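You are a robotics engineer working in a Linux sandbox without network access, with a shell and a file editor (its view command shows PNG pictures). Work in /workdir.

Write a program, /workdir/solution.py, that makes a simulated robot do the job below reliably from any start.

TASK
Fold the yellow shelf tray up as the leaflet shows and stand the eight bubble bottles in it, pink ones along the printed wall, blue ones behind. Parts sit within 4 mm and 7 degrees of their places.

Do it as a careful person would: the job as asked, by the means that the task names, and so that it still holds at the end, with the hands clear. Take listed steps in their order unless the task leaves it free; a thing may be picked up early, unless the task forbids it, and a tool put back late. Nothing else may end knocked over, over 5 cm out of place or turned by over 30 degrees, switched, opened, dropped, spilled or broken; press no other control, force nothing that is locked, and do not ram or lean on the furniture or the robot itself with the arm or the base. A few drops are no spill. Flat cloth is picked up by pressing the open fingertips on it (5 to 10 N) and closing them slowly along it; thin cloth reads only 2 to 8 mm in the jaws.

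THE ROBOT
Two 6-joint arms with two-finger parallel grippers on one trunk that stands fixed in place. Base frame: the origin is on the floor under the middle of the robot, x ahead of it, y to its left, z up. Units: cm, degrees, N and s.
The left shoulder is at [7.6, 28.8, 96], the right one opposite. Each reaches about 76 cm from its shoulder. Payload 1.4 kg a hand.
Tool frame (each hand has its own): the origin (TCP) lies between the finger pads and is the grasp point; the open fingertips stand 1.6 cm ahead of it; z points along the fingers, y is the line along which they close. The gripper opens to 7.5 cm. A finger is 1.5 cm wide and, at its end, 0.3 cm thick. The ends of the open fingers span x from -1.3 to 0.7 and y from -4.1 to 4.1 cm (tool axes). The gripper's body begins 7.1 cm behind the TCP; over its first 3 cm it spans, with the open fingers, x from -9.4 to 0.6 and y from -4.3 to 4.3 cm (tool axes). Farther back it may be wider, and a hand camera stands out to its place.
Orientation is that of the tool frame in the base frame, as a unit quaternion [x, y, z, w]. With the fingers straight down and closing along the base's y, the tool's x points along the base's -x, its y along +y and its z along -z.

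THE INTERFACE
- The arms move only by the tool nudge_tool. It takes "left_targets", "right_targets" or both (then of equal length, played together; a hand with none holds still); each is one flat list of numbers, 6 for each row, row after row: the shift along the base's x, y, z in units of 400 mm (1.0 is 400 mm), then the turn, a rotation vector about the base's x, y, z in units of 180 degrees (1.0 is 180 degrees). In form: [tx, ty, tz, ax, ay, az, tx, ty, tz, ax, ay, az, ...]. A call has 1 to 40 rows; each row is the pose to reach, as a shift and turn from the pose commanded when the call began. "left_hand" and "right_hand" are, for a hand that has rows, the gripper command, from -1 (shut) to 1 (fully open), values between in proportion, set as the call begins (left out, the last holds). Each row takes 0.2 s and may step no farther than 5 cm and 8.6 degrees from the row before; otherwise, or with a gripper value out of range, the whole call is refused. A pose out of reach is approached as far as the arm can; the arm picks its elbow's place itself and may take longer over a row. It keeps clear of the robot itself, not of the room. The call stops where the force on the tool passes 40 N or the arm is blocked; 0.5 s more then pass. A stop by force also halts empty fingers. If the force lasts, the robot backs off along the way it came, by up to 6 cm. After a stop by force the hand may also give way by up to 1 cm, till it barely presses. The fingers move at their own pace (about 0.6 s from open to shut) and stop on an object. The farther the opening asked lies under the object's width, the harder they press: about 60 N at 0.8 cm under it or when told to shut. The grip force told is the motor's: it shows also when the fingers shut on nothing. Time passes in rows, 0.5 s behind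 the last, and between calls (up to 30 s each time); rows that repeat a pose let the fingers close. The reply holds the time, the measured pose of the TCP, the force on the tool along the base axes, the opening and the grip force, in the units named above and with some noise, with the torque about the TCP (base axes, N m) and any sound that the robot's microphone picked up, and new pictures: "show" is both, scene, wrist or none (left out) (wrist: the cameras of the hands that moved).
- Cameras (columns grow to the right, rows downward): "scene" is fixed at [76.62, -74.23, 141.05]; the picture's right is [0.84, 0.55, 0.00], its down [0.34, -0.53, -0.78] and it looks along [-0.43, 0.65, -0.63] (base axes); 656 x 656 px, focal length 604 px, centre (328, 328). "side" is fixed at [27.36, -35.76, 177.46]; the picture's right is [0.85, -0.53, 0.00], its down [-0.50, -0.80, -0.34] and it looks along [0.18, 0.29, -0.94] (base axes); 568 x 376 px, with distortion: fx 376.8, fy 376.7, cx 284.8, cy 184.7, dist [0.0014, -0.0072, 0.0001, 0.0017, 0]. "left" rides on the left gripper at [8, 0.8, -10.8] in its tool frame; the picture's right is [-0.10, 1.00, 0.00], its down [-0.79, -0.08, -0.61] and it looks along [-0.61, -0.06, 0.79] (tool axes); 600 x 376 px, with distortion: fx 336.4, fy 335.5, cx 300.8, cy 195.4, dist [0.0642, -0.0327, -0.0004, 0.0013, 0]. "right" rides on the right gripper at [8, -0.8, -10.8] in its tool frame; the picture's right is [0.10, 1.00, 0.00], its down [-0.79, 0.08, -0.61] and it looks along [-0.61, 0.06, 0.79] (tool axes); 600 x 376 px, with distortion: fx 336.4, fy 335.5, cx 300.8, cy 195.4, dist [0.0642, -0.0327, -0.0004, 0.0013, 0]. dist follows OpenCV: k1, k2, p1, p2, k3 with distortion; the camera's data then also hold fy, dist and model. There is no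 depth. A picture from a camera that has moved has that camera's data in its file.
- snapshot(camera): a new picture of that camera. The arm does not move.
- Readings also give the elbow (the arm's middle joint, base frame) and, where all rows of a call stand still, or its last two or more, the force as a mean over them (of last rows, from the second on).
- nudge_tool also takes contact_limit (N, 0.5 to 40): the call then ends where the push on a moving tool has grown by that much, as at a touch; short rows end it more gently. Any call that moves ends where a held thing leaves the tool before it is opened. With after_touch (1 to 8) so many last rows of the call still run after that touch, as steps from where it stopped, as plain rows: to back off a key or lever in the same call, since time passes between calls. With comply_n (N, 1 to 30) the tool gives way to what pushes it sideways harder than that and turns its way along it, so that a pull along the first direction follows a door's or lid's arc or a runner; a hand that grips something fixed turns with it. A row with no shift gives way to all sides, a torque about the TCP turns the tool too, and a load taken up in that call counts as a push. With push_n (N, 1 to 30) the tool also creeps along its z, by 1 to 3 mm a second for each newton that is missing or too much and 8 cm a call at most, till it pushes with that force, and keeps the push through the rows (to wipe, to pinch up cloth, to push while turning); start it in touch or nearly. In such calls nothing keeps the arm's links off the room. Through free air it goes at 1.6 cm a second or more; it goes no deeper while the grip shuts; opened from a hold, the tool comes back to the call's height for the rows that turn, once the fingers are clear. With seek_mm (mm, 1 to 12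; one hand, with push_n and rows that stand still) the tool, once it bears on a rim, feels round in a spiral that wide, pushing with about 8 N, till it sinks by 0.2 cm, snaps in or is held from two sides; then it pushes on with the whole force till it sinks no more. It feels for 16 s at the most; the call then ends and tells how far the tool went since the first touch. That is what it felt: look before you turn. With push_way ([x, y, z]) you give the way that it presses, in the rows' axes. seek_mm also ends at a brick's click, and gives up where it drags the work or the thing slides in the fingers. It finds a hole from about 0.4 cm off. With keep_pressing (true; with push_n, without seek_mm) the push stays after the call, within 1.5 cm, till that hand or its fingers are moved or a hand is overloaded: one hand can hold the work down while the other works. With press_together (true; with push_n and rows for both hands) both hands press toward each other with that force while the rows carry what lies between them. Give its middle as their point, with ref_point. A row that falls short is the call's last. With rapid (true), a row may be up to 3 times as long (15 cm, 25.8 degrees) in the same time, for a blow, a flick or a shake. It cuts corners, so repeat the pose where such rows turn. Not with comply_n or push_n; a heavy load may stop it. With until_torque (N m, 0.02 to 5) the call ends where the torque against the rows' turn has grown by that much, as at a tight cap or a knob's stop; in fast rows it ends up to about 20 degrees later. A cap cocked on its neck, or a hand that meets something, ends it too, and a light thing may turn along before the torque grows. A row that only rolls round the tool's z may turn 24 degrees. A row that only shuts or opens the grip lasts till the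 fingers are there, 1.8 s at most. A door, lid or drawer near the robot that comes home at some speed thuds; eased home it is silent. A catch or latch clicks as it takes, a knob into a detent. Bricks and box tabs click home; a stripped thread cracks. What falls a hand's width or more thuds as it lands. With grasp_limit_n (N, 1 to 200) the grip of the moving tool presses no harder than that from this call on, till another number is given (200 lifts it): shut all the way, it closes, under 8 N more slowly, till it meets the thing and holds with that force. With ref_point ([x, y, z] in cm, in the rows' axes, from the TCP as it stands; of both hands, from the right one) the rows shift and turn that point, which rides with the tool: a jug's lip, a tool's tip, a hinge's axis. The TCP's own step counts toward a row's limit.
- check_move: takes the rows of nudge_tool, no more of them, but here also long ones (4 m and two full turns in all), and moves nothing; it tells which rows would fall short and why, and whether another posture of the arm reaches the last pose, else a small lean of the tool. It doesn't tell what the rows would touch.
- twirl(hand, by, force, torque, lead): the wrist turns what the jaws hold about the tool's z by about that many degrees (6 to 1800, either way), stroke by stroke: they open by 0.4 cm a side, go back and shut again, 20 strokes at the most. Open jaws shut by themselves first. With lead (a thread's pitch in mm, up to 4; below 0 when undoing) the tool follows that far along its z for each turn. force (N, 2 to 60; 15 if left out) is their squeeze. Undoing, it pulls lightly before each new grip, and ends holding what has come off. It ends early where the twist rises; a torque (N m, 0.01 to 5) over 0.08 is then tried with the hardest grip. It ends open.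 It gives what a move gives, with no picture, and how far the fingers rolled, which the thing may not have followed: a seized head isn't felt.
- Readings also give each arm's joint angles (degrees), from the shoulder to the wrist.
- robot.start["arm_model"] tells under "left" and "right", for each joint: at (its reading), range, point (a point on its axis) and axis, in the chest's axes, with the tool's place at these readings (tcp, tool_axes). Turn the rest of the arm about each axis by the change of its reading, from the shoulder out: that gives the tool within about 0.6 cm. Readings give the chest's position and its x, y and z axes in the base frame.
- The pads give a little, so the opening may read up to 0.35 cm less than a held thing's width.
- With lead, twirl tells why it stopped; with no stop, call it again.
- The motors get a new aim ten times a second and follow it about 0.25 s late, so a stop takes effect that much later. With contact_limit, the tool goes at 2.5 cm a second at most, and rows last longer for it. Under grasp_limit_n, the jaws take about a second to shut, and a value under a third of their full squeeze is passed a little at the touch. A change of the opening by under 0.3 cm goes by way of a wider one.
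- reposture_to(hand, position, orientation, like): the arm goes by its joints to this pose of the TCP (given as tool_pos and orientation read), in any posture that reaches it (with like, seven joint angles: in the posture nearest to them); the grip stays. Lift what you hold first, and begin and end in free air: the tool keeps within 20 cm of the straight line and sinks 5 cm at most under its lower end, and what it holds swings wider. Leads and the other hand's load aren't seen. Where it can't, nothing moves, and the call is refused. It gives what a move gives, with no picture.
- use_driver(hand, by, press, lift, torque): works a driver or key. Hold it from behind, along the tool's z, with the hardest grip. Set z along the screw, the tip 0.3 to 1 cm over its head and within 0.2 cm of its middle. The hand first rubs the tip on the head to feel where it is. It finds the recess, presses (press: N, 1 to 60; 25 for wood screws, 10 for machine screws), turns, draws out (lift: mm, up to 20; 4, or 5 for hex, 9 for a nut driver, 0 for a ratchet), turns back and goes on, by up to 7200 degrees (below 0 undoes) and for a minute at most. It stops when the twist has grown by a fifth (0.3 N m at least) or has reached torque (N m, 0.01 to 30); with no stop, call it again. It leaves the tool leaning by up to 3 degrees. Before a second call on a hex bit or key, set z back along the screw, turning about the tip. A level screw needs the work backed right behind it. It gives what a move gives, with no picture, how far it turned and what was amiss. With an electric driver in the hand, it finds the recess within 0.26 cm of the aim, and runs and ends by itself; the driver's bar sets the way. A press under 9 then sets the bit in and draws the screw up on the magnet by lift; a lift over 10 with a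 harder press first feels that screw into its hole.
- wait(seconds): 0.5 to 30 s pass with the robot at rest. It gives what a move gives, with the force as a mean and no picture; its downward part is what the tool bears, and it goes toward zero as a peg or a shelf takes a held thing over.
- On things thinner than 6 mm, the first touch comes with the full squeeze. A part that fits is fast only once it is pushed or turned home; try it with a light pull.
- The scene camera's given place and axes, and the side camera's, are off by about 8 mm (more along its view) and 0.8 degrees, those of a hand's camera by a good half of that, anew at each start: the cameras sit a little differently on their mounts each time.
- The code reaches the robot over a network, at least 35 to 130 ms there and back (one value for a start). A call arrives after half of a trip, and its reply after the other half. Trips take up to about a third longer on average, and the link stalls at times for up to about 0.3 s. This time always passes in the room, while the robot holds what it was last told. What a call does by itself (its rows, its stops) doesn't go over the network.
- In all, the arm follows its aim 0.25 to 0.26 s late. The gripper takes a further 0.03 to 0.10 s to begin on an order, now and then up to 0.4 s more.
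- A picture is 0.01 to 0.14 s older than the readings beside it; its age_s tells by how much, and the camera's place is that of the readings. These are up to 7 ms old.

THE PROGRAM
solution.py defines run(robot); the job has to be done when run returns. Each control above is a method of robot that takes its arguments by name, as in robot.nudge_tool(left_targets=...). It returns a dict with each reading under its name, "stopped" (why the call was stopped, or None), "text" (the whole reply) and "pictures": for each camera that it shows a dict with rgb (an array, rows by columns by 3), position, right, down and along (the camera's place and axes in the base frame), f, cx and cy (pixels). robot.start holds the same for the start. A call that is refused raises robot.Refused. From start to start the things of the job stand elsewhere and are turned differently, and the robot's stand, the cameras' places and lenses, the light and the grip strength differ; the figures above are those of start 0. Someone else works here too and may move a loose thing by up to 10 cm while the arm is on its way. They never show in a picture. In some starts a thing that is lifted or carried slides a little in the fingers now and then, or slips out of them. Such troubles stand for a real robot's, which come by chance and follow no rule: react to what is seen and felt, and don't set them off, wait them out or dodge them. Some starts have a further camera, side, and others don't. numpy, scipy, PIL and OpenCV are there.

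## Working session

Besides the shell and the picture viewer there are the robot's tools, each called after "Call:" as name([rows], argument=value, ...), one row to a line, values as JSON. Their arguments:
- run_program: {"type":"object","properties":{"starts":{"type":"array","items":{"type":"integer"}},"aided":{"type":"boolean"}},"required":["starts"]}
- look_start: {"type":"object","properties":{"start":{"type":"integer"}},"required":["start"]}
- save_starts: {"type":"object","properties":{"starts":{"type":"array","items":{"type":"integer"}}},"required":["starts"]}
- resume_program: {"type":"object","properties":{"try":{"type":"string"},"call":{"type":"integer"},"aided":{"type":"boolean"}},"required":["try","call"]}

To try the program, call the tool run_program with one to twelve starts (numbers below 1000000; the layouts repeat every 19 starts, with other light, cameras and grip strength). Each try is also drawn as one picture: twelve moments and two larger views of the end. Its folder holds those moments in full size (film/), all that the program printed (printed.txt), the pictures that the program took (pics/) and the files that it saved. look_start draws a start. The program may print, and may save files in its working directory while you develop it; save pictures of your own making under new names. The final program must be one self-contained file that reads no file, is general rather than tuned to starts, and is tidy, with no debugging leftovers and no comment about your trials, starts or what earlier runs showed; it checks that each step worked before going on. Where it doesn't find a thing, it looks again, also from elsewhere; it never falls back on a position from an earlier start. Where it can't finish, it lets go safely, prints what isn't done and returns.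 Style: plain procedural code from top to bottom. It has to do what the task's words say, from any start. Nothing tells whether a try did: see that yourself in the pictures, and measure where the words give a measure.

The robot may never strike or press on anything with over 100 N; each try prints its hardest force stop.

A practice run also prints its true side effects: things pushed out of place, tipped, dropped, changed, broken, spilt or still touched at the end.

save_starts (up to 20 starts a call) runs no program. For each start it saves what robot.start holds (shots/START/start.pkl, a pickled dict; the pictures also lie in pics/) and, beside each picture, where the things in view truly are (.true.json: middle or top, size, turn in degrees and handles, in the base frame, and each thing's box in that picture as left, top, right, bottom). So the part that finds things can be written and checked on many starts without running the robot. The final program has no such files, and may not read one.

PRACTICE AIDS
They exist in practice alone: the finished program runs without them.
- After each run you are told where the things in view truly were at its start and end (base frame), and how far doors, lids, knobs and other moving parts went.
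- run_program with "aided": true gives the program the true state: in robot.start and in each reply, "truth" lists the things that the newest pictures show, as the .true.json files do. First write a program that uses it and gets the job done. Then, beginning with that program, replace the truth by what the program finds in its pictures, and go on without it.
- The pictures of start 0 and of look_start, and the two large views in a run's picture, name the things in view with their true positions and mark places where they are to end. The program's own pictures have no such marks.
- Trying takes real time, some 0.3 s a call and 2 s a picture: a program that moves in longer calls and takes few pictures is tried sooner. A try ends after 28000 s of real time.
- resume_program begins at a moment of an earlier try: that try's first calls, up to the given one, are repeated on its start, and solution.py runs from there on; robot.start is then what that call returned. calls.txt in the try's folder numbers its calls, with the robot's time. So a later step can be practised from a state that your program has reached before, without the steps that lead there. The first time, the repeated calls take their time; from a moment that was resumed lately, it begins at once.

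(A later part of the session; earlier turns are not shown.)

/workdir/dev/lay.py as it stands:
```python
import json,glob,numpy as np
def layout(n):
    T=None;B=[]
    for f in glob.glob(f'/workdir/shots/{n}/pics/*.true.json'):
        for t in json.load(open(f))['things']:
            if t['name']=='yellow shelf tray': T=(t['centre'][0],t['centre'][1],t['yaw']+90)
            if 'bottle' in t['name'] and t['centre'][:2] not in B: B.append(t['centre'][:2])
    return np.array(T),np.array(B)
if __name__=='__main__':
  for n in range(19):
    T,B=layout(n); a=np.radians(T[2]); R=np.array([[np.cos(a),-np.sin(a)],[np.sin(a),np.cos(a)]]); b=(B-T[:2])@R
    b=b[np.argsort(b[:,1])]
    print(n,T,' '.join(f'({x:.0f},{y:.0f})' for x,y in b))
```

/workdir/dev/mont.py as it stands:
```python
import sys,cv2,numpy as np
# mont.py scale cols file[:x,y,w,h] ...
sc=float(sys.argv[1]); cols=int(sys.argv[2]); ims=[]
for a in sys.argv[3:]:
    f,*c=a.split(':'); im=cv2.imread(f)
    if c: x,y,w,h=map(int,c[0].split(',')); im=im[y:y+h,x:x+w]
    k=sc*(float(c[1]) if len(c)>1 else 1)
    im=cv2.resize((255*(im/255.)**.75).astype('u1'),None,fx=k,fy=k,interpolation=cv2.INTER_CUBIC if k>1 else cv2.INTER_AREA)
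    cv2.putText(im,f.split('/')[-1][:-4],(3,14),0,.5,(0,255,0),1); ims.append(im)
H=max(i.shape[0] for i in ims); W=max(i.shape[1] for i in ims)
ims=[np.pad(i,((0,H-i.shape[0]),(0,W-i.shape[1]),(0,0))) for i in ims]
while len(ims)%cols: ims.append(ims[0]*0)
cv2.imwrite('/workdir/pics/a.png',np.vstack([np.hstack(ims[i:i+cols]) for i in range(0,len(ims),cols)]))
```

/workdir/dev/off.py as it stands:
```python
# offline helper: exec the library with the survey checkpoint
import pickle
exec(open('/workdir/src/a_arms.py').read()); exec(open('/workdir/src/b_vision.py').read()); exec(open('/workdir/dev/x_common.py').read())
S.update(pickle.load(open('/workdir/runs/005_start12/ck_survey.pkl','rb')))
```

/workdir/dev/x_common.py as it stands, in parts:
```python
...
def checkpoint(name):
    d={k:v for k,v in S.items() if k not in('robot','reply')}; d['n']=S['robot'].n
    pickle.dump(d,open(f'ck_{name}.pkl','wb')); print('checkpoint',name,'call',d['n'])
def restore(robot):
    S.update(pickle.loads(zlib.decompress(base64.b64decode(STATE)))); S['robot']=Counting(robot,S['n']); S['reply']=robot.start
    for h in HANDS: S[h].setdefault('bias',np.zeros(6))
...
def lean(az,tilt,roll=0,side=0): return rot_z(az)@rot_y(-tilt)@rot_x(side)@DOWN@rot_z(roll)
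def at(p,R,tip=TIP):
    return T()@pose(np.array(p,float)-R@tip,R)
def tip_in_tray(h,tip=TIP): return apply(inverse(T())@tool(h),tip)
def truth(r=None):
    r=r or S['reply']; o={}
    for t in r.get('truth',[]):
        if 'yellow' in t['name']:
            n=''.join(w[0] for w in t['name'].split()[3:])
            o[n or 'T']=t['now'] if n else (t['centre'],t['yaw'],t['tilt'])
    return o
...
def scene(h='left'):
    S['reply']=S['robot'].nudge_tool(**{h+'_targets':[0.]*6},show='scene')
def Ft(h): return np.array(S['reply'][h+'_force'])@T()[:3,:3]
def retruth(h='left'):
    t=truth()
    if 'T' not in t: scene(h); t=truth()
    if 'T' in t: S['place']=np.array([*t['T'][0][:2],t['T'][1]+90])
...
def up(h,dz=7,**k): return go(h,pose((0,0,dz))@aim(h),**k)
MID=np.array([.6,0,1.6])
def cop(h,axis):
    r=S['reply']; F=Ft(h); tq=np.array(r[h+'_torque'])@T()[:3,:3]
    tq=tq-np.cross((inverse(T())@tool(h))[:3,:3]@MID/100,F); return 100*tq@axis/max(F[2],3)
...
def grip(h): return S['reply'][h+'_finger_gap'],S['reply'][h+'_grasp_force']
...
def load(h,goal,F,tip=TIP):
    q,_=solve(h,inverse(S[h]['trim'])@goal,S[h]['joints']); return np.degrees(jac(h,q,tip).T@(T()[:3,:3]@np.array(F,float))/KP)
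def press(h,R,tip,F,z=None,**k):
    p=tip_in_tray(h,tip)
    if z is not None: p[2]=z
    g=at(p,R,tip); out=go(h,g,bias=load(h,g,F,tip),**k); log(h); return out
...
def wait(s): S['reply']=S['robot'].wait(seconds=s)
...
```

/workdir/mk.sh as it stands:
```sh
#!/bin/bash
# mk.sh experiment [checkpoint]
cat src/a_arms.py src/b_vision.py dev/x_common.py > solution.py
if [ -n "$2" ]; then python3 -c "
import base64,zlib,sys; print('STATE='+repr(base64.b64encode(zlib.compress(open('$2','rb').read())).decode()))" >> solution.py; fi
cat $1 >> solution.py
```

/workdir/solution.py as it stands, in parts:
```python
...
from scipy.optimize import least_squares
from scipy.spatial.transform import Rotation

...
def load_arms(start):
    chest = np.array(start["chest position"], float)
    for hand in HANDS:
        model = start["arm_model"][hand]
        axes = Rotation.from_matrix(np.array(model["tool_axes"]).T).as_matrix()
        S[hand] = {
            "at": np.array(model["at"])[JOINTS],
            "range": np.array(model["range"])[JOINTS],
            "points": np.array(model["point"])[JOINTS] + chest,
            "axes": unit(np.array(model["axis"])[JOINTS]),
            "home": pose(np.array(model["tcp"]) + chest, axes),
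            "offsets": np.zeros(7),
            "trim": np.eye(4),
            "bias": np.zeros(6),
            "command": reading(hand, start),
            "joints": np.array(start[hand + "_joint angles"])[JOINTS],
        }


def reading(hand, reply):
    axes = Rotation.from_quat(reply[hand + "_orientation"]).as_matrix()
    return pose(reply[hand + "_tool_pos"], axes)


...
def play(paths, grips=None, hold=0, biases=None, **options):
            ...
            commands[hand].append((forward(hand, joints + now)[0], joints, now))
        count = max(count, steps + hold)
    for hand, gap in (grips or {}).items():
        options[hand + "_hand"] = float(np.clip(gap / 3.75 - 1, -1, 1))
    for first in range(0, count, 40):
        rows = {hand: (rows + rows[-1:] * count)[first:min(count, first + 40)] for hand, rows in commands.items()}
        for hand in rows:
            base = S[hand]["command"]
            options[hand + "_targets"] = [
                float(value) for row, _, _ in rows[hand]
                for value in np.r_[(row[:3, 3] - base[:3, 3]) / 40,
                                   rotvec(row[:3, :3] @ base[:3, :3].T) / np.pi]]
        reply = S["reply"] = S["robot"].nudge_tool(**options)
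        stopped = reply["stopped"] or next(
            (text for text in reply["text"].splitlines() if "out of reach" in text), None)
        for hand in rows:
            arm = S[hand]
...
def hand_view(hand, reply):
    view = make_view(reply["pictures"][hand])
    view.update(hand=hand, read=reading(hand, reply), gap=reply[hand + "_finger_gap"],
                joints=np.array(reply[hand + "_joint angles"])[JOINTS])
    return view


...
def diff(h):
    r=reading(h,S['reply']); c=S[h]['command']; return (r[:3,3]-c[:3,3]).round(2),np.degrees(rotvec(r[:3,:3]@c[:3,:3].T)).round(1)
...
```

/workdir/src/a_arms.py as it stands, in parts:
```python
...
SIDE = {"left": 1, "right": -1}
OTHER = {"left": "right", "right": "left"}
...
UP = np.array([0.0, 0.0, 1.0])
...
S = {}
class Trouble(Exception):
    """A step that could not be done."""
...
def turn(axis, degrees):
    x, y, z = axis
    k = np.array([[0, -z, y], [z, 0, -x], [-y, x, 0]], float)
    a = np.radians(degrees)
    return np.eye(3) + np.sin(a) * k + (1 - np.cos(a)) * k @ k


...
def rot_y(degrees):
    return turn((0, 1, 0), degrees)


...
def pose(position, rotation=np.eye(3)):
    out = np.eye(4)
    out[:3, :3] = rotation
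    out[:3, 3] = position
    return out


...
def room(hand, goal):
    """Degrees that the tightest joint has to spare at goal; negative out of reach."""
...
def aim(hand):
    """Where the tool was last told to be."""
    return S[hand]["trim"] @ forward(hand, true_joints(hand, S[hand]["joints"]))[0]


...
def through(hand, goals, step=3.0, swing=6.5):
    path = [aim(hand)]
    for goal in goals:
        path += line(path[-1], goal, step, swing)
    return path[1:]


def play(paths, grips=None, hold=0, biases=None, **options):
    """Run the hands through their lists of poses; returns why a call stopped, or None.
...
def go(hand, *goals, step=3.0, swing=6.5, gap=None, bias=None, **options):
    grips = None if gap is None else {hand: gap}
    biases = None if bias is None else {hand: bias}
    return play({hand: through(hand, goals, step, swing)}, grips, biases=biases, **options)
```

```bash
cd /workdir && cat > dev/t.py <<'E'
exec(open('/workdir/dev/off.py').read())
h='right'
for y0,yaw in ((0,0),(0,-15),(-5,0)):
  for tilt in (15,28,40):
    o=[]
    for b in (0,10,20,30):
        R=rot_y(b)@lean(90,tilt); tip=np.array([.6,np.sign(R[0,1])*2.25,1.6]); best=0
        for x in range(30,52):
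            S['place']=np.array([x,y0,yaw])
            if room(h,at((11.2,-8,0),R,tip))>3: best=x
        o.append(best)
    print(y0,yaw,tilt,o)
print(S[h]['range'],S[h]['points'],S[h]['at'])
E
python3 dev/t.py; python3 dev/lay.py
```

```text
0 0 15 [46, 41, 36, 30]
0 0 28 [48, 44, 39, 33]
0 0 40 [50, 46, 41, 36]
0 -15 15 [50, 46, 41, 36]
0 -15 28 [51, 49, 45, 41]
0 -15 40 [51, 51, 48, 44]
-5 0 15 [48, 43, 38, 31]
-5 0 28 [49, 45, 40, 34]
-5 0 40 [50, 46, 41, 36]
[[-148.  173.]
 [ -88.  118.]
 [   2.  175.]
 [ -88.   88.]
 [   2.  178.]
 [-118.  118.]] [[  5.99 -29.98  91.91]
 [  7.67 -28.9   96.  ]
 [ 14.78 -24.35 121.02]
 [ 35.97 -10.79 119.24]
 [ 39.35  -8.63 111.88]
 [ 36.06 -10.74 108.31]] [32.62 18.64 89.15 71.71 90.07 32.12]
0 [ 44.   -1.8 -18. ] (4,-37) (27,-34) (8,-27) (21,-22) (-2,25) (-11,25) (11,28) (-11,34)
1 [ 44.5  -2.1 -19. ] (12,-40) (4,-35) (13,-29) (25,-25) (-14,16) (0,30) (-15,32) (8,37)
2 [ 36.9   9.8 -11. ] (-2,-45) (5,-42) (-2,-34) (12,-29) (-15,14) (8,19) (1,31) (-17,35)
3 [48.2 -2.2 13. ] (-4,-48) (-15,-40) (-18,-32) (4,-27) (-8,19) (23,26) (1,27) (-2,36)
4 [48.9  7.8 25. ] (-23,-40) (-9,-40) (-10,-29) (-20,-21) (18,16) (25,22) (1,31) (10,41)
5 [31.8  4.7 -9. ] (-2,-47) (25,-39) (2,-36) (9,-32) (-13,12) (7,27) (-7,27) (10,36)
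6 [41.6 -8.6 -4. ] (-7,-36) (5,-35) (7,-25) (-9,-22) (-1,32) (-10,32) (13,34) (-13,40)
7 [37.9 13.  24. ] (-8,-47) (-25,-33) (-6,-31) (-17,-26) (20,23) (-1,25) (5,30) (13,37)
8 [46.4  6.6 31. ] (-21,-39) (-29,-34) (-11,-27) (-28,-17) (16,10) (13,22) (1,28) (13,36)
9 [48.9  0.3 14. ] (-10,-36) (-17,-34) (6,-30) (-13,-21) (20,30) (-6,31) (-1,38) (24,38)
10 [49.1  4.1  4. ] (4,-49) (-16,-45) (1,-37) (-10,-35) (7,18) (-11,22) (-8,31) (15,37)
11 [ 43.7  -1.5 -15. ] (6,-45) (-3,-35) (23,-34) (20,-23) (-16,17) (-8,22) (-20,27) (-7,29)
12 [41.3  5.9 -6. ] (-0,-44) (20,-35) (6,-31) (-5,-29) (-6,26) (-14,30) (-13,37) (11,41)
13 [36.8  2.6 -7. ] (-1,-40) (-9,-35) (7,-34) (-10,-26) (-18,24) (-9,24) (4,29) (-17,38)
14 [36.7  7.4 12. ] (-14,-38) (7,-28) (-8,-28) (-16,-25) (19,19) (2,27) (-2,35) (25,37)
15 [50.7 -2.4 -7. ] (-9,-45) (8,-40) (-10,-32) (6,-29) (-18,21) (-1,26) (9,30) (-15,33)
16 [ 36.7  -2.9 -24. ] (13,-39) (20,-36) (8,-28) (18,-22) (-16,23) (2,23) (-12,31) (-20,36)
17 [ 51.9 -10.3   1. ] (-6,-42) (10,-37) (-11,-28) (-3,-28) (9,24) (-9,30) (-7,37) (-13,42)
18 [ 37.7 -10.1  21. ] (-21,-38) (-5,-31) (10,-29) (-13,-27) (21,21) (11,28) (25,34) (10,39)
```

```bash
cd /workdir && cat > dev/e19.py <<'E'
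def seat2(h,c,R0,axis,d,P):
    o=[]
    for i in range(9):
        R=turn(axis,d)@R0
        if i: press(h,R,MID,(0,0,-P),hold=1)
        else: g=at(c,R,MID); go(h,g,bias=load(h,g,(0,0,-P),MID),step=.3,hold=1)
        x=cop(h,axis); o.append(f'{d:.1f}:{x:.1f}')
        if -2.3<x<.5: break
        d+=np.clip((x+1)*.2,-.8,.8)
    print(' seat',*o,end=' '); return d
def prise(h,c,out,R0,key,Sq=16,P=27,d=-2.5,g=7.2,steps=((4,0),(8,0),(12,0),(16,3),(20,3),(24,3),(28,3),(32,5))):
    out=np.array(out,float); axis=np.cross(out,UP); c=np.array([*c,0.])
    go(h,at(c+[0,0,4],turn(axis,d)@R0,MID),at(c+[0,0,1],turn(axis,d)@R0,MID),gap=g,hold=1)
    d=seat2(h,c,R0,axis,d,14)
    go(h,aim(h),bias=S[h]['bias'],gap=0,grasp_limit_n=7,hold=6); o=[grip(h)]
    I=np.array([.6,-np.sign(R0[:,1]@out)*(grip(h)[0]/2+.2),1.6])
    press(h,turn(axis,d+.5)@R0,I,(0,0,-P),hold=1)
    go(h,aim(h),bias=S[h]['bias'],gap=0,grasp_limit_n=Sq,hold=6); o.append(grip(h)); o.append(Ft(h).round())
    print(key,Sq,P,*o,end=' | ')
    for th,w in steps:
        press(h,turn(axis,d+th)@R0,I,(0,0,-P),swing=1.5,hold=1,gap=0,grasp_limit_n=Sq)
        if w: wait(w)
        gg,f=grip(h); print(f'{truth().get(key)}/{f:.0f}/{gg}/{Ft(h)[2]:.0f}',end=' ')
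        if f<1 or gg<3.5 or truth().get(key,99)<th/3: break
    go(h,pose((0,0,1))@aim(h),gap=7.5,hold=1); up(h,3); retruth(); print('rest',truth().get(key),truth().get('T'))
def run(robot):
    restore(robot); scene(); h='right'; R=lean(90,22)
    prise(h,(7.4,-4),(1,0,0),R,'bw',20,20); checkpoint('prised')
    prise(h,(-7.4,-4),(-1,0,0),R,'fw',25,24); checkpoint('prised2')
    prise(h,(7.4,-4),(1,0,0),R,'bw',16,20)
    prise(h,(-7.4,-4),(-1,0,0),R,'fw',12,15)
E
./mk.sh dev/e19.py runs/005_start12/ck_survey.pkl
```

```text
(no output)
```

Call:
resume_program(try="005_start12", call=19, aided=true)

```text
start 12: the program ran to its end; ended at 126 s after 53 calls; force stops 0; side effects: none; picture: runs/042_start12/film.png
truly, at the start (base frame, cm): yellow shelf tray middle [41.3, 5.9, 74.1], turned -96.0 degrees; small bubble bottle middle [30.9, 36.8, 79.9], turned -14.0 degrees; small bubble bottle middle [32.9, -22.4, 79.9], turned -9.0 degrees; small bubble bottle middle [32.3, 43.9, 79.9], turned 5.0 degrees; small bubble bottle middle [36.4, -37.4, 79.9], turned 78.0 degrees; small bubble bottle middle [43.8, -26.0, 79.9], turned 88.0 degrees; small bubble bottle middle [38.5, 32.4, 79.9], turned 24.0 degrees; small bubble bottle middle [57.7, -31.5, 79.9], turned -5.0 degrees; small bubble bottle middle [56.7, 45.2, 79.9], turned 160.0 degrees; yellow shelf tray left front ear middle [35.0, 19.3, 74.1], turned to -0.0 degrees (shut 90.0, open 0.0); yellow shelf tray right front ear middle [32.2, -5.7, 74.1], turned to 0.0 degrees (shut 90.0, open 0.0); yellow shelf tray right inner wall middle [39.2, -12.5, 74.1], turned to -0.0 degrees (shut 90.0, open 0.0); yellow shelf tray right wall top middle [39.5, -9.8, 74.1], turned to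 -0.0 degrees (shut 90.0, open 0.0); yellow shelf tray left outer wall middle [42.8, 18.9, 74.1], turned to 0.0 degrees (shut 90.0, open 0.0); yellow shelf tray left wall top middle [43.1, 21.6, 74.1], turned to -0.0 degrees (shut 90.0, open 0.0); yellow shelf tray right outer wall middle [39.8, -7.0, 74.1], turned to 0.0 degrees (shut 90.0, open 0.0)
truly, at the end (base frame, cm): yellow shelf tray middle [40.5, 5.3, 74.1], turned -98.0 degrees; small bubble bottle middle [30.9, 36.8, 79.9], turned -14.0 degrees; small bubble bottle middle [32.9, -22.4, 79.9], turned -9.0 degrees; small bubble bottle middle [32.3, 43.9, 79.9], turned 5.0 degrees; small bubble bottle middle [36.4, -37.4, 79.9], turned 78.0 degrees; small bubble bottle middle [43.8, -26.0, 79.9], turned 88.0 degrees; small bubble bottle middle [38.5, 32.4, 79.9], turned 24.0 degrees; small bubble bottle middle [57.7, -31.5, 79.9], turned -5.0 degrees; small bubble bottle middle [56.7, 45.2, 79.9], turned 160.0 degrees; yellow shelf tray front wall middle [32.7, 6.4, 74.2], turned to 0.1 degrees (shut 90.0, open 0.0); yellow shelf tray right front ear middle [31.1, -6.1, 74.2], turned to 0.3 degrees (shut 90.0, open 0.0); yellow shelf tray right outer wall middle [38.8, -7.6, 74.2], turned to 0.1 degrees (shut 90.0, open 0.0); yellow shelf tray right wall top middle [38.4, -10.4, 74.2], turned to -0.0 degrees (shut 90.0, open 0.0); yellow shelf tray right inner wall middle [38.0, -13.1, 74.2], turned to -0.0 degrees (shut 90.0, open 0.0); yellow shelf tray back wall middle [48.4, 4.2, 74.2], turned to 0.1 degrees (shut 90.0, open 0.0); yellow shelf tray right back ear middle [46.5, -8.2, 74.2], turned to 0.1 degrees (shut 90.0, open 0.0)
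truly, parts that move: yellow shelf tray left front ear turns from 90 (shut) to 0 (open) degrees: -0 at the start, -0 to 0.9 on the way, 0.9 at the end; yellow shelf tray right front ear turns from 90 (shut) to 0 (open) degrees: 0 at the start, 0 to 0.3 on the way, 0.3 at the end; yellow shelf tray right inner wall turns from 90 (shut) to 0 (open) degrees: -0 at the start, -0 to -0 on the way, -0 at the end; yellow shelf tray right wall top turns from 90 (shut) to 0 (open) degrees: -0 at the start, -0 to -0 on the way, -0 at the end; yellow shelf tray left outer wall turns from 90 (shut) to 0 (open) degrees: 0 at the start, 0 to 0 on the way, 0 at the end; yellow shelf tray left wall top turns from 90 (shut) to 0 (open) degrees: -0 at the start, -0 to -0 on the way, -0 at the end; yellow shelf tray right outer wall turns from 90 (shut) to 0 (open) degrees: 0 at the start, 0 to 0.3 on the way, 0.1 at the end; yellow shelf tray left inner wall turns from 90 (shut) to 0 (open) degrees: -0 at the start, -0 to -0 on the way, -0 at the end
 seat -2.5:4.2 -1.7:-2.7 -2.0:-1.0 bw 20 20 (6.4, 6.3) (5.29, 9.5) [ 2.  1. 19.] | 5.3/10/4.48/16 0.1/0/2.37/17 rest 0.1 ([41.0, 5.9, 74.1], -97.0, 0)
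checkpoint prised call 31
 seat -2.5:-4.0 -3.1:3.9 -2.3:4.0 -1.5:2.9 -0.7:-3.6 -1.2:-2.6 -1.5:-3.4 -2.0:1.4 -1.5:1.3 fw 25 24 (5.7, 5.5) (2.41, 0.1) [ 4.  2. 13.] | 0.2/45/0.0/16 rest 0.0 ([41.1, 5.4, 74.1], -97.0, 0)
checkpoint prised2 call 47
 seat -2.5:3.6 -1.7:-3.5 -2.2:-2.6 -2.5:0.8 -2.2:1.6 -1.6:-3.2 -2.1:-2.2 bw 16 20 (6.99, 6.5) (5.66, 8.6) [ 0.  1. 15.] | 6.2/9/4.81/17 8.3/11/4.7/18 0.1/0/3.37/17 rest 0.1 ([40.7, 5.4, 74.1], -98.0, 0)
 seat -2.5:-1.9 fw 12 15 (5.99, 6.0) (5.22, 8.3) [-1.  2. 14.] | 4.5/10/4.44/13 0.1/0/2.77/8 rest 0.1 ([40.5, 5.3, 74.1], -98.0, 0)
```

```bash
cd /workdir && cat > dev/e20.py <<'E'
def squeeze(back,N=18,gap=7.4,tilt=25,b0=7):
    hands={back:1,OTHER[back]:-1}
    R=lambda h,b: rot_y(b*hands[h])@lean(-90*SIDE[h],tilt)
    O={h:np.array([.6,np.sign(R(h,0)[0,1]*sx)*gap/2,1.6]) for h,sx in hands.items()}; I={h:O[h]*[1,-1,1] for h in hands}
    def move(u,z,b,n=0,po=0,pi=0,step=.4,swing=2,**k):
        G={h:at((sx*u,0,z),R(h,b),O[h]) for h,sx in hands.items()}
        return play({h:through(h,[G[h]],step,swing) for h in hands},biases={h:load(h,G[h],(-sx*n,0,-po),O[h])+load(h,G[h],(0,0,-pi),I[h]) for h,sx in hands.items()},**k)
    def state(tag):
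        t=truth(); print(tag,t.get('bw'),t.get('fw'),t.get('T'),*[f'{tip_in_tray(h,O[h])} i{tip_in_tray(h,I[h])[2]:.2f} {Ft(h).round()}' for h in hands])
        return np.mean([sx*tip_in_tray(h,O[h])[0] for h,sx in hands.items()])
    move(11.3,9,b0,step=3,swing=6,grips={h:gap for h in hands}); move(11.3,.8,b0,step=2,hold=1)
    move(11.3,-.1,b0,po=4,hold=1); state('down')
    move(10.2,-.1,b0,n=N/3,po=4,hold=1); u=state('touch')
    move(u-.6,-.2,b0,n=N,po=4,hold=1); u0=state('squeeze')
    for b in (2,-2,-6,-10):
        z=max(-.2,.1+gap*np.sin(np.radians(-b))); u=u0-4.9+np.sqrt(4.9**2-(z+.2)**2)
        move(u,z,b,n=N,pi=5,hold=1); state(b)
    for th,b in ((30,-8),(40,-4),(50,0),(60,3)):
        a=np.radians(th); move(u0-4.9*(1-np.cos(a)),4.9*np.sin(a)-.3,b,n=N*(1-(th-20)/100),hold=1); state(th)
    wait(7); state('wait')
    move(9.5,3,3,hold=1); move(11,2,5,hold=1); state('rest'); move(11,9,5,step=2)
def run(robot):
    restore(robot); scene(); squeeze('right'); retruth(); checkpoint('squeezed')
E
./mk.sh dev/e20.py runs/005_start12/ck_survey.pkl
```

```text
(no output)
```

Call:
resume_program(try="005_start12", call=19, aided=true)

```text
start 12: the program crashed; ended at 32 s after 1 calls; force stops 0; side effects: none; picture: runs/043_start12/film.png
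truly, at the start (base frame, cm): yellow shelf tray middle [41.3, 5.9, 74.1], turned -96.0 degrees; small bubble bottle middle [30.9, 36.8, 79.9], turned -14.0 degrees; small bubble bottle middle [32.9, -22.4, 79.9], turned -9.0 degrees; small bubble bottle middle [32.3, 43.9, 79.9], turned 5.0 degrees; small bubble bottle middle [36.4, -37.4, 79.9], turned 78.0 degrees; small bubble bottle middle [43.8, -26.0, 79.9], turned 88.0 degrees; small bubble bottle middle [38.5, 32.4, 79.9], turned 24.0 degrees; small bubble bottle middle [57.7, -31.5, 79.9], turned -5.0 degrees; small bubble bottle middle [56.7, 45.2, 79.9], turned 160.0 degrees; yellow shelf tray left front ear middle [35.0, 19.3, 74.1], turned to -0.0 degrees (shut 90.0, open 0.0); yellow shelf tray right front ear middle [32.2, -5.7, 74.1], turned to 0.0 degrees (shut 90.0, open 0.0); yellow shelf tray right inner wall middle [39.2, -12.5, 74.1], turned to -0.0 degrees (shut 90.0, open 0.0); yellow shelf tray right wall top middle [39.5, -9.8, 74.1], turned to -0.0 degrees (shut 90.0, open 0.0); yellow shelf tray left outer wall middle [42.8, 18.9, 74.1], turned to 0.0 degrees (shut 90.0, open 0.0); yellow shelf tray left wall top middle [43.1, 21.6, 74.1], turned to -0.0 degrees (shut 90.0, open 0.0); yellow shelf tray right outer wall middle [39.8, -7.0, 74.1], turned to 0.0 degrees (shut 90.0, open 0.0)
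truly, at the end (base frame, cm): yellow shelf tray middle [41.3, 5.9, 74.1], turned -96.0 degrees; small bubble bottle middle [30.9, 36.8, 79.9], turned -14.0 degrees; small bubble bottle middle [32.9, -22.4, 79.9], turned -9.0 degrees; small bubble bottle middle [32.3, 43.9, 79.9], turned 5.0 degrees; small bubble bottle middle [36.4, -37.4, 79.9], turned 78.0 degrees; small bubble bottle middle [43.8, -26.0, 79.9], turned 88.0 degrees; small bubble bottle middle [38.5, 32.4, 79.9], turned 24.0 degrees; small bubble bottle middle [57.7, -31.5, 79.9], turned -5.0 degrees; small bubble bottle middle [56.7, 45.2, 79.9], turned 160.0 degrees; yellow shelf tray left front ear middle [35.0, 19.3, 74.1], turned to -0.0 degrees (shut 90.0, open 0.0); yellow shelf tray left inner wall middle [43.4, 24.3, 74.1], turned to -0.0 degrees (shut 90.0, open 0.0); yellow shelf tray left wall top middle [43.1, 21.6, 74.1], turned to -0.0 degrees (shut 90.0, open 0.0); yellow shelf tray left outer wall middle [42.8, 18.9, 74.1], turned to 0.0 degrees (shut 90.0, open 0.0); yellow shelf tray right inner wall middle [39.2, -12.5, 74.1], turned to -0.0 degrees (shut 90.0, open 0.0); yellow shelf tray front wall middle [33.4, 6.8, 74.1], turned to -0.0 degrees (shut 90.0, open 0.0); yellow shelf tray right wall top middle [39.5, -9.8, 74.1], turned to -0.0 degrees (shut 90.0, open 0.0)
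truly, parts that move: yellow shelf tray left front ear turns from 90 (shut) to 0 (open) degrees: -0 at the start, -0 to -0 on the way, -0 at the end; yellow shelf tray right front ear turns from 90 (shut) to 0 (open) degrees: 0 at the start, 0 to 0 on the way, 0 at the end; yellow shelf tray right inner wall turns from 90 (shut) to 0 (open) degrees: -0 at the start, -0 to -0 on the way, -0 at the end; yellow shelf tray right wall top turns from 90 (shut) to 0 (open) degrees: -0 at the start, -0 to -0 on the way, -0 at the end; yellow shelf tray left outer wall turns from 90 (shut) to 0 (open) degrees: 0 at the start, 0 to 0 on the way, 0 at the end; yellow shelf tray left wall top turns from 90 (shut) to 0 (open) degrees: -0 at the start, -0 to -0 on the way, -0 at the end; yellow shelf tray right outer wall turns from 90 (shut) to 0 (open) degrees: 0 at the start, 0 to 0 on the way, 0 at the end; yellow shelf tray left inner wall turns from 90 (shut) to 0 (open) degrees: -0 at the start, -0 to -0 on the way, -0 at the end
Traceback (most recent call last):
  File "solution.py", line 701, in run
    restore(robot); scene(); squeeze('right'); retruth(); checkpoint('squeezed')
                             ~~~~~~~^^^^^^^^^
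  File "solution.py", line 689, in squeeze
    move(11.3,9,b0,step=3,swing=6,grips={h:gap for h in hands}); move(11.3,.8,b0,step=2,hold=1)
    ~~~~^^^^^^^^^^^^^^^^^^^^^^^^^^^^^^^^^^^^^^^^^^^^^^^^^^^^^^^
  File "solution.py", line 685, in move
    return play({h:through(h,[G[h]],step,swing) for h in hands},biases={h:load(h,G[h],(-sx*n,0,-po),O[h])+load(h,G[h],(0,0,-pi),I[h]) for h,sx in hands.items()},**k)
  File "solution.py", line 210, in play
    raise Trouble(f"the {hand} arm cannot reach {goal[:3, 3].round(1)}")
<run_path>.Trouble: the right arm cannot reach [49.2  6.1 85.1]
```

```bash
cd /workdir && cat > dev/dry.py <<'E'
# dry run of solution.py on an ideal robot (catches crashes and reach errors)
import sys,runpy,pickle,numpy as np,os,io,contextlib
os.makedirs('/tmp/dry',exist_ok=True); os.chdir('/tmp/dry')
G={}; exec(open('/workdir/solution.py').read(),G); S=G['S']
class Fake:
    class Refused(Exception): pass
    def __init__(s): s.start=pickle.load(open('/workdir/shots/12/start.pkl','rb')); s.t=0; s.gap={'left':7.5,'right':7.5}
    def out(s):
        r=dict(s.start,stopped=None,text='',clock=s.t,truth=[])
        for h in G['HANDS']:
            j=s.j.get(h,S[h]['joints']); c=G['forward'](h,j)[0]
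            r[h+'_tool_pos']=c[:3,3]; r[h+'_orientation']=G['Rotation'].from_matrix(c[:3,:3]).as_quat(); r[h+'_joint angles']=np.insert(j,2,0); r[h+'_finger_gap']=s.gap[h]
        return r
    j={}
    def nudge_tool(s,**k):
        f=sys._getframe()
        while f and 'rows' not in f.f_locals: f=f.f_back
        s.j={}
        for h in G['HANDS']:
            if h+'_targets' in k:
                t=np.reshape(k[h+'_targets'],(-1,6)); s.t+=len(t)*.2; t=np.vstack([np.zeros(6),t])
                d=np.linalg.norm(np.diff(t[:,:3],axis=0),axis=1).max()*40; a=np.linalg.norm(np.diff(t[:,3:],axis=0),axis=1).max()*180
                if d>5 or a>9.5: print('DRY: row too long',h,d,a)
                if f and isinstance(f.f_locals['rows'],dict): s.j[h]=f.f_locals['rows'][h][-1][1]
            if h+'_hand' in k: s.gap[h]=(k[h+'_hand']+1)*3.75
        return s.out()
    def wait(s,seconds): s.t+=seconds; s.j={}; return s.out()
    def reposture_to(s,**k): s.j={}; return s.out()
    def snapshot(s,camera): return s.out()
buf=io.StringIO()
try:
    with contextlib.redirect_stdout(buf): r=Fake(); G['run'](r)
    print('dry ok',round(r.t),'s')
finally: print('\n'.join(l for l in buf.getvalue().split('\n') if 'DRY' in l or len(sys.argv)>1))
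E
sed -i 's/move(11.3,9,b0,step=3,swing=6,grips={h:gap for h in hands}); move(11.3,.8,b0,step=2,hold=1)/move(11.3,8,-5,step=3,swing=6,grips={h:gap for h in hands}); move(11.3,.8,b0,step=2,hold=1)/; s/move(11,2,5,hold=1); state(.rest.); move(11,9,5,step=2)/move(11,2,3,hold=1); state("rest"); move(11,8,-5,step=2)/; s/tilt=25/tilt=28/' dev/e20.py; ./mk.sh dev/e20.py runs/005_start12/ck_survey.pkl; python3 dev/dry.py 2>&1 | tail -5
```

```text
dry ok 43 s
```

Call:
resume_program(try="005_start12", call=19, aided=true)

```text
start 12: the program ran to its end; ended at 64 s after 18 calls; force stops 0; side effects: none; picture: runs/044_start12/film.png
truly, at the start (base frame, cm): yellow shelf tray middle [41.3, 5.9, 74.1], turned -96.0 degrees; small bubble bottle middle [30.9, 36.8, 79.9], turned -14.0 degrees; small bubble bottle middle [32.9, -22.4, 79.9], turned -9.0 degrees; small bubble bottle middle [32.3, 43.9, 79.9], turned 5.0 degrees; small bubble bottle middle [36.4, -37.4, 79.9], turned 78.0 degrees; small bubble bottle middle [43.8, -26.0, 79.9], turned 88.0 degrees; small bubble bottle middle [38.5, 32.4, 79.9], turned 24.0 degrees; small bubble bottle middle [57.7, -31.5, 79.9], turned -5.0 degrees; small bubble bottle middle [56.7, 45.2, 79.9], turned 160.0 degrees; yellow shelf tray left front ear middle [35.0, 19.3, 74.1], turned to -0.0 degrees (shut 90.0, open 0.0); yellow shelf tray right front ear middle [32.2, -5.7, 74.1], turned to 0.0 degrees (shut 90.0, open 0.0); yellow shelf tray right inner wall middle [39.2, -12.5, 74.1], turned to -0.0 degrees (shut 90.0, open 0.0); yellow shelf tray right wall top middle [39.5, -9.8, 74.1], turned to -0.0 degrees (shut 90.0, open 0.0); yellow shelf tray left outer wall middle [42.8, 18.9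, 74.1], turned to 0.0 degrees (shut 90.0, open 0.0); yellow shelf tray left wall top middle [43.1, 21.6, 74.1], turned to -0.0 degrees (shut 90.0, open 0.0); yellow shelf tray right outer wall middle [39.8, -7.0, 74.1], turned to 0.0 degrees (shut 90.0, open 0.0)
truly, at the end (base frame, cm): yellow shelf tray middle [41.3, 6.0, 74.1], turned -97.0 degrees; small bubble bottle middle [30.9, 36.8, 79.9], turned -14.0 degrees; small bubble bottle middle [32.9, -22.4, 79.9], turned -9.0 degrees; small bubble bottle middle [32.3, 43.9, 79.9], turned 5.0 degrees; small bubble bottle middle [36.4, -37.4, 79.9], turned 78.0 degrees; small bubble bottle middle [43.8, -26.0, 79.9], turned 88.0 degrees; small bubble bottle middle [38.5, 32.4, 79.9], turned 24.0 degrees; small bubble bottle middle [57.7, -31.5, 79.9], turned -5.0 degrees; small bubble bottle middle [56.7, 45.2, 79.9], turned 160.0 degrees; yellow shelf tray back wall middle [49.1, 5.1, 74.2], turned to 1.2 degrees (shut 90.0, open 0.0); yellow shelf tray front wall middle [33.4, 7.0, 74.2], turned to 0.9 degrees (shut 90.0, open 0.0); yellow shelf tray right back ear middle [47.4, -7.4, 74.2], turned to 0.0 degrees (shut 90.0, open 0.0); yellow shelf tray left front ear middle [35.1, 19.5, 74.2], turned to 0.0 degrees (shut 90.0, open 0.0); yellow shelf tray right front ear middle [32.0, -5.5, 74.2], turned to 0.0 degrees (shut 90.0, open 0.0); yellow shelf tray left back ear middle [50.5, 17.6, 74.2], turned to 0.0 degrees (shut 90.0, open 0.0); yellow shelf tray right outer wall middle [39.7, -6.9, 74.2], turned to 0.0 degrees (shut 90.0, open 0.0)
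truly, parts that move: yellow shelf tray left front ear turns from 90 (shut) to 0 (open) degrees: -0 at the start, -0 to -0 on the way, 0 at the end; yellow shelf tray right front ear turns from 90 (shut) to 0 (open) degrees: 0 at the start, 0 to 0 on the way, 0 at the end; yellow shelf tray right inner wall turns from 90 (shut) to 0 (open) degrees: -0 at the start, -0 to -0 on the way, -0 at the end; yellow shelf tray right wall top turns from 90 (shut) to 0 (open) degrees: -0 at the start, -0 to -0 on the way, -0 at the end; yellow shelf tray left outer wall turns from 90 (shut) to 0 (open) degrees: 0 at the start, 0 to 0 on the way, 0 at the end; yellow shelf tray left wall top turns from 90 (shut) to 0 (open) degrees: -0 at the start, -0 to -0 on the way, -0 at the end; yellow shelf tray right outer wall turns from 90 (shut) to 0 (open) degrees: 0 at the start, 0 to 0 on the way, 0 at the end; yellow shelf tray left inner wall turns from 90 (shut) to 0 (open) degrees: -0 at the start, -0 to -0 on the way, -0 at the end
 -1.] [-10.24   0.44  -0.01] i0.79 [-2. -0.  2.]
  STOP call 27 stopped in row 5 (left hand): the arm was blocked (hand on something outside); the commanded pose is now the measured one
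-2 1.4 1.0 ([41.3, 6.0, 74.1], -97.0, 0) [10.05 -0.19  0.17] i0.44 [-2. -2. -0.] [-10.47   0.55   0.05] i0.23 [-1. -0.  3.]
  SHORT call 28 ['left hand out of reach, approached as far as the arm can: row 3 (row 3: the arm would meet the other arm; short by 1.2 cm and 1.0 degrees)', 'right hand out of reach, approached as far as the arm can: row 3 (row 3: the arm would meet the other arm; short by 1.2 cm and 1.0 degrees)']
-6 2.6 0.9 ([41.2, 6.0, 74.1], -97.0, 0) [ 9.58 -0.22  0.07] i0.08 [12.  1.  2.] [-10.12   0.71   0.51] i0.23 [-13.   4.   7.]
  STOP call 29 stopped in row 1 (left hand): the arm was blocked (hand on the other arm); the commanded pose is now the measured one
-10 1.2 0.9 ([41.3, 6.0, 74.1], -97.0, 0) [ 9.93 -0.19  0.15] i0.10 [ 0. -3.  2.] [-10.38   0.69   0.59] i0.23 [-2. -1.  2.]
  SHORT call 30 ['left hand out of reach, approached as far as the arm can: row 2 (row 2: the arm would meet the other arm; short by 1.2 cm and 2.0 degrees)', 'right hand out of reach, approached as far as the arm can: row 2 (row 2: the arm would meet the other arm; short by 0.9 cm and 1.0 degrees)']
30 1.2 0.9 ([41.3, 6.0, 74.1], -97.0, 0) [ 9.75 -0.22  0.43] i0.18 [ 8.  2. -0.] [-10.79   0.78   0.83] i0.24 [-9.  0.  3.]
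  STOP call 31 stopped in row 2 (left hand): the arm was blocked (hand on the other arm); the commanded pose is now the measured one
40 1.2 0.9 ([41.3, 6.0, 74.1], -97.0, 0) [ 9.98 -0.32  0.44] i0.14 [ 1. -2.  1.] [-11.02   0.71   0.91] i0.24 [ 1. -1.  1.]
  SHORT call 32 ['left hand out of reach, approached as far as the arm can: row 3 (row 3: the arm would meet the other arm; short by 0.9 cm and 2.0 degrees)']
50 1.2 0.9 ([41.3, 6.0, 74.1], -97.0, 0) [ 9.58 -0.48  0.82] i0.60 [10.  2. -5.] [-10.93   0.79   1.27] i0.62 [-8. -1.  2.]
  STOP call 33 stopped in row 2 (left hand): the arm was blocked (hand on the other arm); the commanded pose is now the measured one
60 1.2 0.9 ([41.3, 6.0, 74.1], -97.0, 0) [ 9.81 -0.61  0.9 ] i0.61 [ 1. -0. -0.] [-11.2    0.7    1.41] i0.69 [-2. -0.  1.]
wait 1.2 0.9 ([41.3, 6.0, 74.1], -97.0, 0) [ 9.82 -0.6   0.9 ] i0.61 [ 1. -0.  0.] [-11.22   0.72   1.4 ] i0.68 [-3.  1.  2.]
rest 1.2 0.9 ([41.3, 6.0, 74.1], -97.0, 0) [10.81  0.19  2.18] i2.56 [-4. -3.  0.] [-10.98   0.17   1.83] i2.21 [ 2. -0. -0.]
checkpoint squeezed call 37
```

```bash
cd /workdir && head -12 runs/044_start12/printed.txt; python3 dev/mont.py 1.6 3 runs/044_start12/film/0[357]*.png:200,80,260,200
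```

```text
down -0.0 -0.0 ([41.3, 5.9, 74.1], -96.0, 0) [10.84 -0.39 -0.35] i0.65 [-2. -1.  1.] [-11.71   0.29  -0.05] i0.75 [-0.  4. 13.]
touch -0.0 -0.0 ([41.3, 5.9, 74.1], -96.0, 0) [10.34 -0.03  0.09] i0.92 [ 3. -4.  6.] [-10.45   0.5   -0.05] i0.84 [-5.  2.  1.]
  SHORT call 25 ['left hand out of reach, approached as far as the arm can: row 6 (row 6: the arm would meet the other arm; short by 1.0 cm and 3.0 degrees)']
squeeze -0.0 -0.0 ([41.3, 5.9, 74.2], -97.0, 0) [ 9.23 -0.33 -0.38] i0.72 [15. -4.  0.] [-9.74  0.55 -0.02] i0.91 [-19.   5.  13.]
  STOP call 26 stopped in row 1 (left hand): the arm was blocked (hand on something outside); the commanded pose is now the measured one
2 -0.0 -0.0 ([41.4, 5.9, 74.2], -96.0, 0) [10.03 -0.19 -0.11] i0.78 [-0. -2. -1.] [-10.24   0.44  -0.01] i0.79 [-2. -0.  2.]
  STOP call 27 stopped in row 5 (left hand): the arm was blocked (hand on something outside); the commanded pose is now the measured one
-2 1.4 1.0 ([41.3, 6.0, 74.1], -97.0, 0) [10.05 -0.19  0.17] i0.44 [-2. -2. -0.] [-10.47   0.55   0.05] i0.23 [-1. -0.  3.]
  SHORT call 28 ['left hand out of reach, approached as far as the arm can: row 3 (row 3: the arm would meet the other arm; short by 1.2 cm and 1.0 degrees)', 'right hand out of reach, approached as far as the arm can: row 3 (row 3: the arm would meet the other arm; short by 1.2 cm and 1.0 degrees)']
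-6 2.6 0.9 ([41.2, 6.0, 74.1], -97.0, 0) [ 9.58 -0.22  0.07] i0.08 [12.  1.  2.] [-10.12   0.71   0.51] i0.23 [-13.   4.   7.]
  STOP call 29 stopped in row 1 (left hand): the arm was blocked (hand on the other arm); the commanded pose is now the measured one
-10 1.2 0.9 ([41.3, 6.0, 74.1], -97.0, 0) [ 9.93 -0.19  0.15] i0.10 [ 0. -3.  2.] [-10.38   0.69   0.59] i0.23 [-2. -1.  2.][ WARN:0@0.007] global loadsave.cpp:275 findDecoder imread_('runs/044_start12/film/0[357]*.png'): can't open/read file: check file path/integrity
Traceback (most recent call last):
  File "/workdir/dev/mont.py", line 6, in <module>
    if c: x,y,w,h=map(int,c[0].split(',')); im=im[y:y+h,x:x+w]
                                               ~~^^^^^^^^^^^^^
TypeError: 'NoneType' object is not subscriptable
```

View /workdir/pics/a.png

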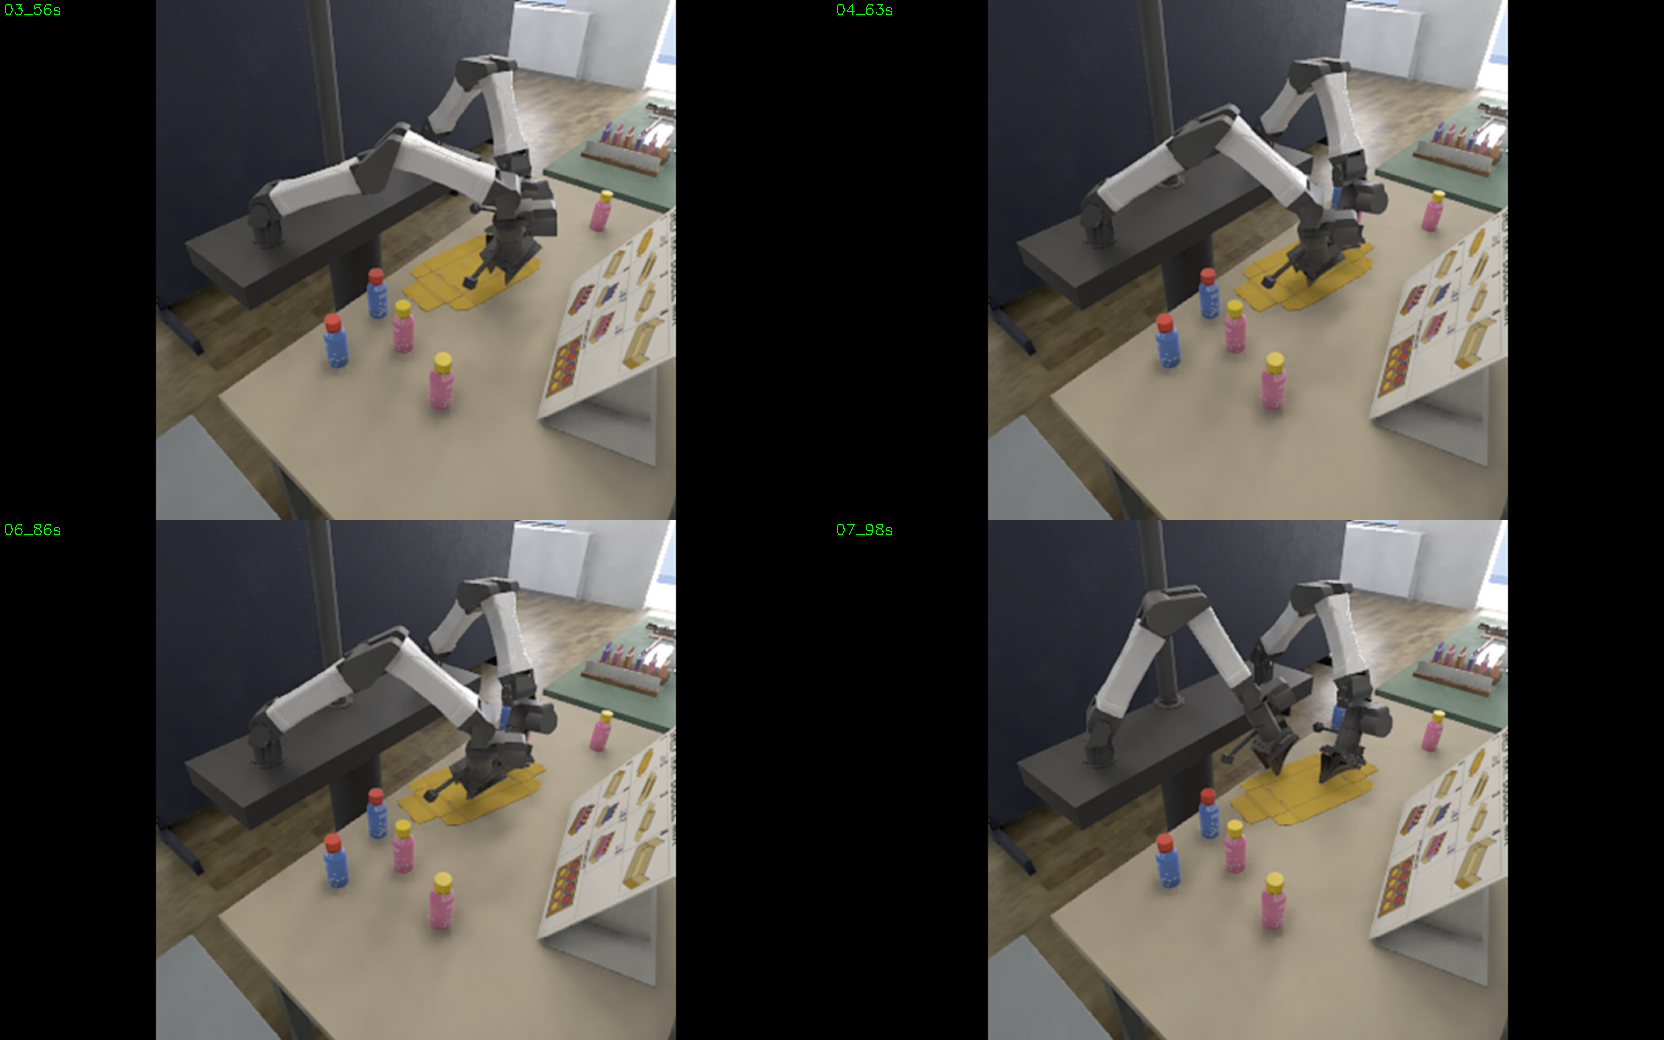

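```bash
cd /workdir && python3 - <<'E'
s=open('dev/mont.py').read()
s=s.replace("import sys,cv2,numpy as np","import sys,cv2,glob,os,numpy as np\nif os.path.exists('/workdir/pics/a.png'): os.remove('/workdir/pics/a.png')")
s=s.replace("for a in sys.argv[3:]:\n    f,*c=a.split(':'); im=cv2.imread(f)","for f,c in [(f,a.split(':')[1:]) for a in sys.argv[3:] for f in sorted(glob.glob(a.split(':')[0]))]:\n    im=cv2.imread(f)")
open('dev/mont.py','w').write(s)
s=open('dev/e20.py').read()
s=s.replace("tilt=28,b0=7","tilt=40,b0=7,dy=1.5").replace("at((sx*u,0,z)","at((sx*u,dy*SIDE[h],z)")
s=s.replace("        return play({h:through","        out=play({h:through").replace("for h,sx in hands.items()},**k)\n","for h,sx in hands.items()},**k)\n        if out: raise Trouble(out)\n")
s=s.replace("restore(robot); scene(); squeeze('right'); retruth(); checkpoint('squeezed')","restore(robot); scene()\n    try: squeeze('right'); retruth(); checkpoint('squeezed')\n    except Trouble as e: print(e)")
open('dev/e20.py','w').write(s)
E
./mk.sh dev/e20.py runs/005_start12/ck_survey.pkl; python3 dev/dry.py 2>&1 | tail -5
```

```text
dry ok 44 s
```

Call:
resume_program(try="005_start12", call=19, aided=true)

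```text
start 12: the program ran to its end; ended at 45 s after 7 calls; force stops 1, the hardest at 40 N; side effects: shelf tray is still touched; shelf tray front is still touched; shelf tray back is still touched; picture: runs/045_start12/film.png
truly, at the start (base frame, cm): yellow shelf tray middle [41.3, 5.9, 74.1], turned -96.0 degrees; small bubble bottle middle [30.9, 36.8, 79.9], turned -14.0 degrees; small bubble bottle middle [32.9, -22.4, 79.9], turned -9.0 degrees; small bubble bottle middle [32.3, 43.9, 79.9], turned 5.0 degrees; small bubble bottle middle [36.4, -37.4, 79.9], turned 78.0 degrees; small bubble bottle middle [43.8, -26.0, 79.9], turned 88.0 degrees; small bubble bottle middle [38.5, 32.4, 79.9], turned 24.0 degrees; small bubble bottle middle [57.7, -31.5, 79.9], turned -5.0 degrees; small bubble bottle middle [56.7, 45.2, 79.9], turned 160.0 degrees; yellow shelf tray left front ear middle [35.0, 19.3, 74.1], turned to -0.0 degrees (shut 90.0, open 0.0); yellow shelf tray right front ear middle [32.2, -5.7, 74.1], turned to 0.0 degrees (shut 90.0, open 0.0); yellow shelf tray right inner wall middle [39.2, -12.5, 74.1], turned to -0.0 degrees (shut 90.0, open 0.0); yellow shelf tray right wall top middle [39.5, -9.8, 74.1], turned to -0.0 degrees (shut 90.0, open 0.0); yellow shelf tray left outer wall middle [42.8, 18.9, 74.1], turned to 0.0 degrees (shut 90.0, open 0.0); yellow shelf tray left wall top middle [43.1, 21.6, 74.1], turned to -0.0 degrees (shut 90.0, open 0.0); yellow shelf tray right outer wall middle [39.8, -7.0, 74.1], turned to 0.0 degrees (shut 90.0, open 0.0)
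truly, at the end (base frame, cm): yellow shelf tray middle [40.6, 5.9, 74.1], turned -98.0 degrees; small bubble bottle middle [30.9, 36.8, 79.9], turned -14.0 degrees; small bubble bottle middle [32.9, -22.4, 79.9], turned -9.0 degrees; small bubble bottle middle [32.3, 43.9, 79.9], turned 5.0 degrees; small bubble bottle middle [36.4, -37.4, 79.9], turned 78.0 degrees; small bubble bottle middle [43.8, -26.0, 79.9], turned 88.0 degrees; small bubble bottle middle [38.5, 32.4, 79.9], turned 24.0 degrees; small bubble bottle middle [57.7, -31.5, 79.9], turned -5.0 degrees; small bubble bottle middle [56.7, 45.2, 79.9], turned 160.0 degrees; yellow shelf tray front wall middle [32.7, 6.9, 74.2], turned to 0.7 degrees (shut 90.0, open 0.0); yellow shelf tray back wall middle [48.4, 4.9, 74.1], turned to -0.0 degrees (shut 90.0, open 0.0); yellow shelf tray right back ear middle [46.6, -7.6, 74.2], turned to 0.2 degrees (shut 90.0, open 0.0); yellow shelf tray left front ear middle [34.5, 19.4, 74.2], turned to 0.2 degrees (shut 90.0, open 0.0); yellow shelf tray left outer wall middle [42.3, 18.8, 74.2], turned to 0.0 degrees (shut 90.0, open 0.0); yellow shelf tray right outer wall middle [38.9, -7.0, 74.2], turned to 0.1 degrees (shut 90.0, open 0.0); yellow shelf tray right front ear middle [31.2, -5.5, 74.2], turned to 0.1 degrees (shut 90.0, open 0.0)
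truly, parts that move: yellow shelf tray left front ear turns from 90 (shut) to 0 (open) degrees: -0 at the start, -0 to 0.2 on the way, 0.2 at the end; yellow shelf tray right front ear turns from 90 (shut) to 0 (open) degrees: 0 at the start, 0 to 0.1 on the way, 0.1 at the end; yellow shelf tray right inner wall turns from 90 (shut) to 0 (open) degrees: -0 at the start, -0 to -0 on the way, -0 at the end; yellow shelf tray right wall top turns from 90 (shut) to 0 (open) degrees: -0 at the start, -0 to -0 on the way, -0 at the end; yellow shelf tray left outer wall turns from 90 (shut) to 0 (open) degrees: 0 at the start, 0 to 0 on the way, 0 at the end; yellow shelf tray left wall top turns from 90 (shut) to 0 (open) degrees: -0 at the start, -0 to -0 on the way, -0 at the end; yellow shelf tray right outer wall turns from 90 (shut) to 0 (open) degrees: 0 at the start, 0 to 0.1 on the way, 0.1 at the end; yellow shelf tray left inner wall turns from 90 (shut) to 0 (open) degrees: -0 at the start, -0 to -0 on the way, -0 at the end
down -0.0 -0.0 ([41.3, 5.9, 74.1], -96.0, 0) [11.06 -1.84 -0.23] i0.68 [0. 2. 4.] [-11.77   1.76  -0.07] i0.72 [-0.  3.  9.]
touch -0.0 -0.0 ([41.3, 5.9, 74.1], -96.0, 0) [ 9.92 -1.68 -0.35] i0.64 [ 6. -0.  5.] [-11.33   1.98  -0.17] i0.40 [-9.  7. 15.]
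squeeze -0.1 -0.0 ([40.4, 6.1, 74.2], -97.0, 0) [ 8.19 -1.8  -0.54] i0.94 [16. -0.  4.] [-10.62   2.02  -0.14] i0.55 [-18.   7.  19.]
  STOP call 26 stopped in row 4 (left hand): the force on the tool passed its limit at 40 N (the readings are from after the stop); the commanded pose is now the measured one
stopped in row 4 (left hand): the force on the tool passed its limit at 40 N (the readings are from after the stop); the commanded pose is now the measured one
```

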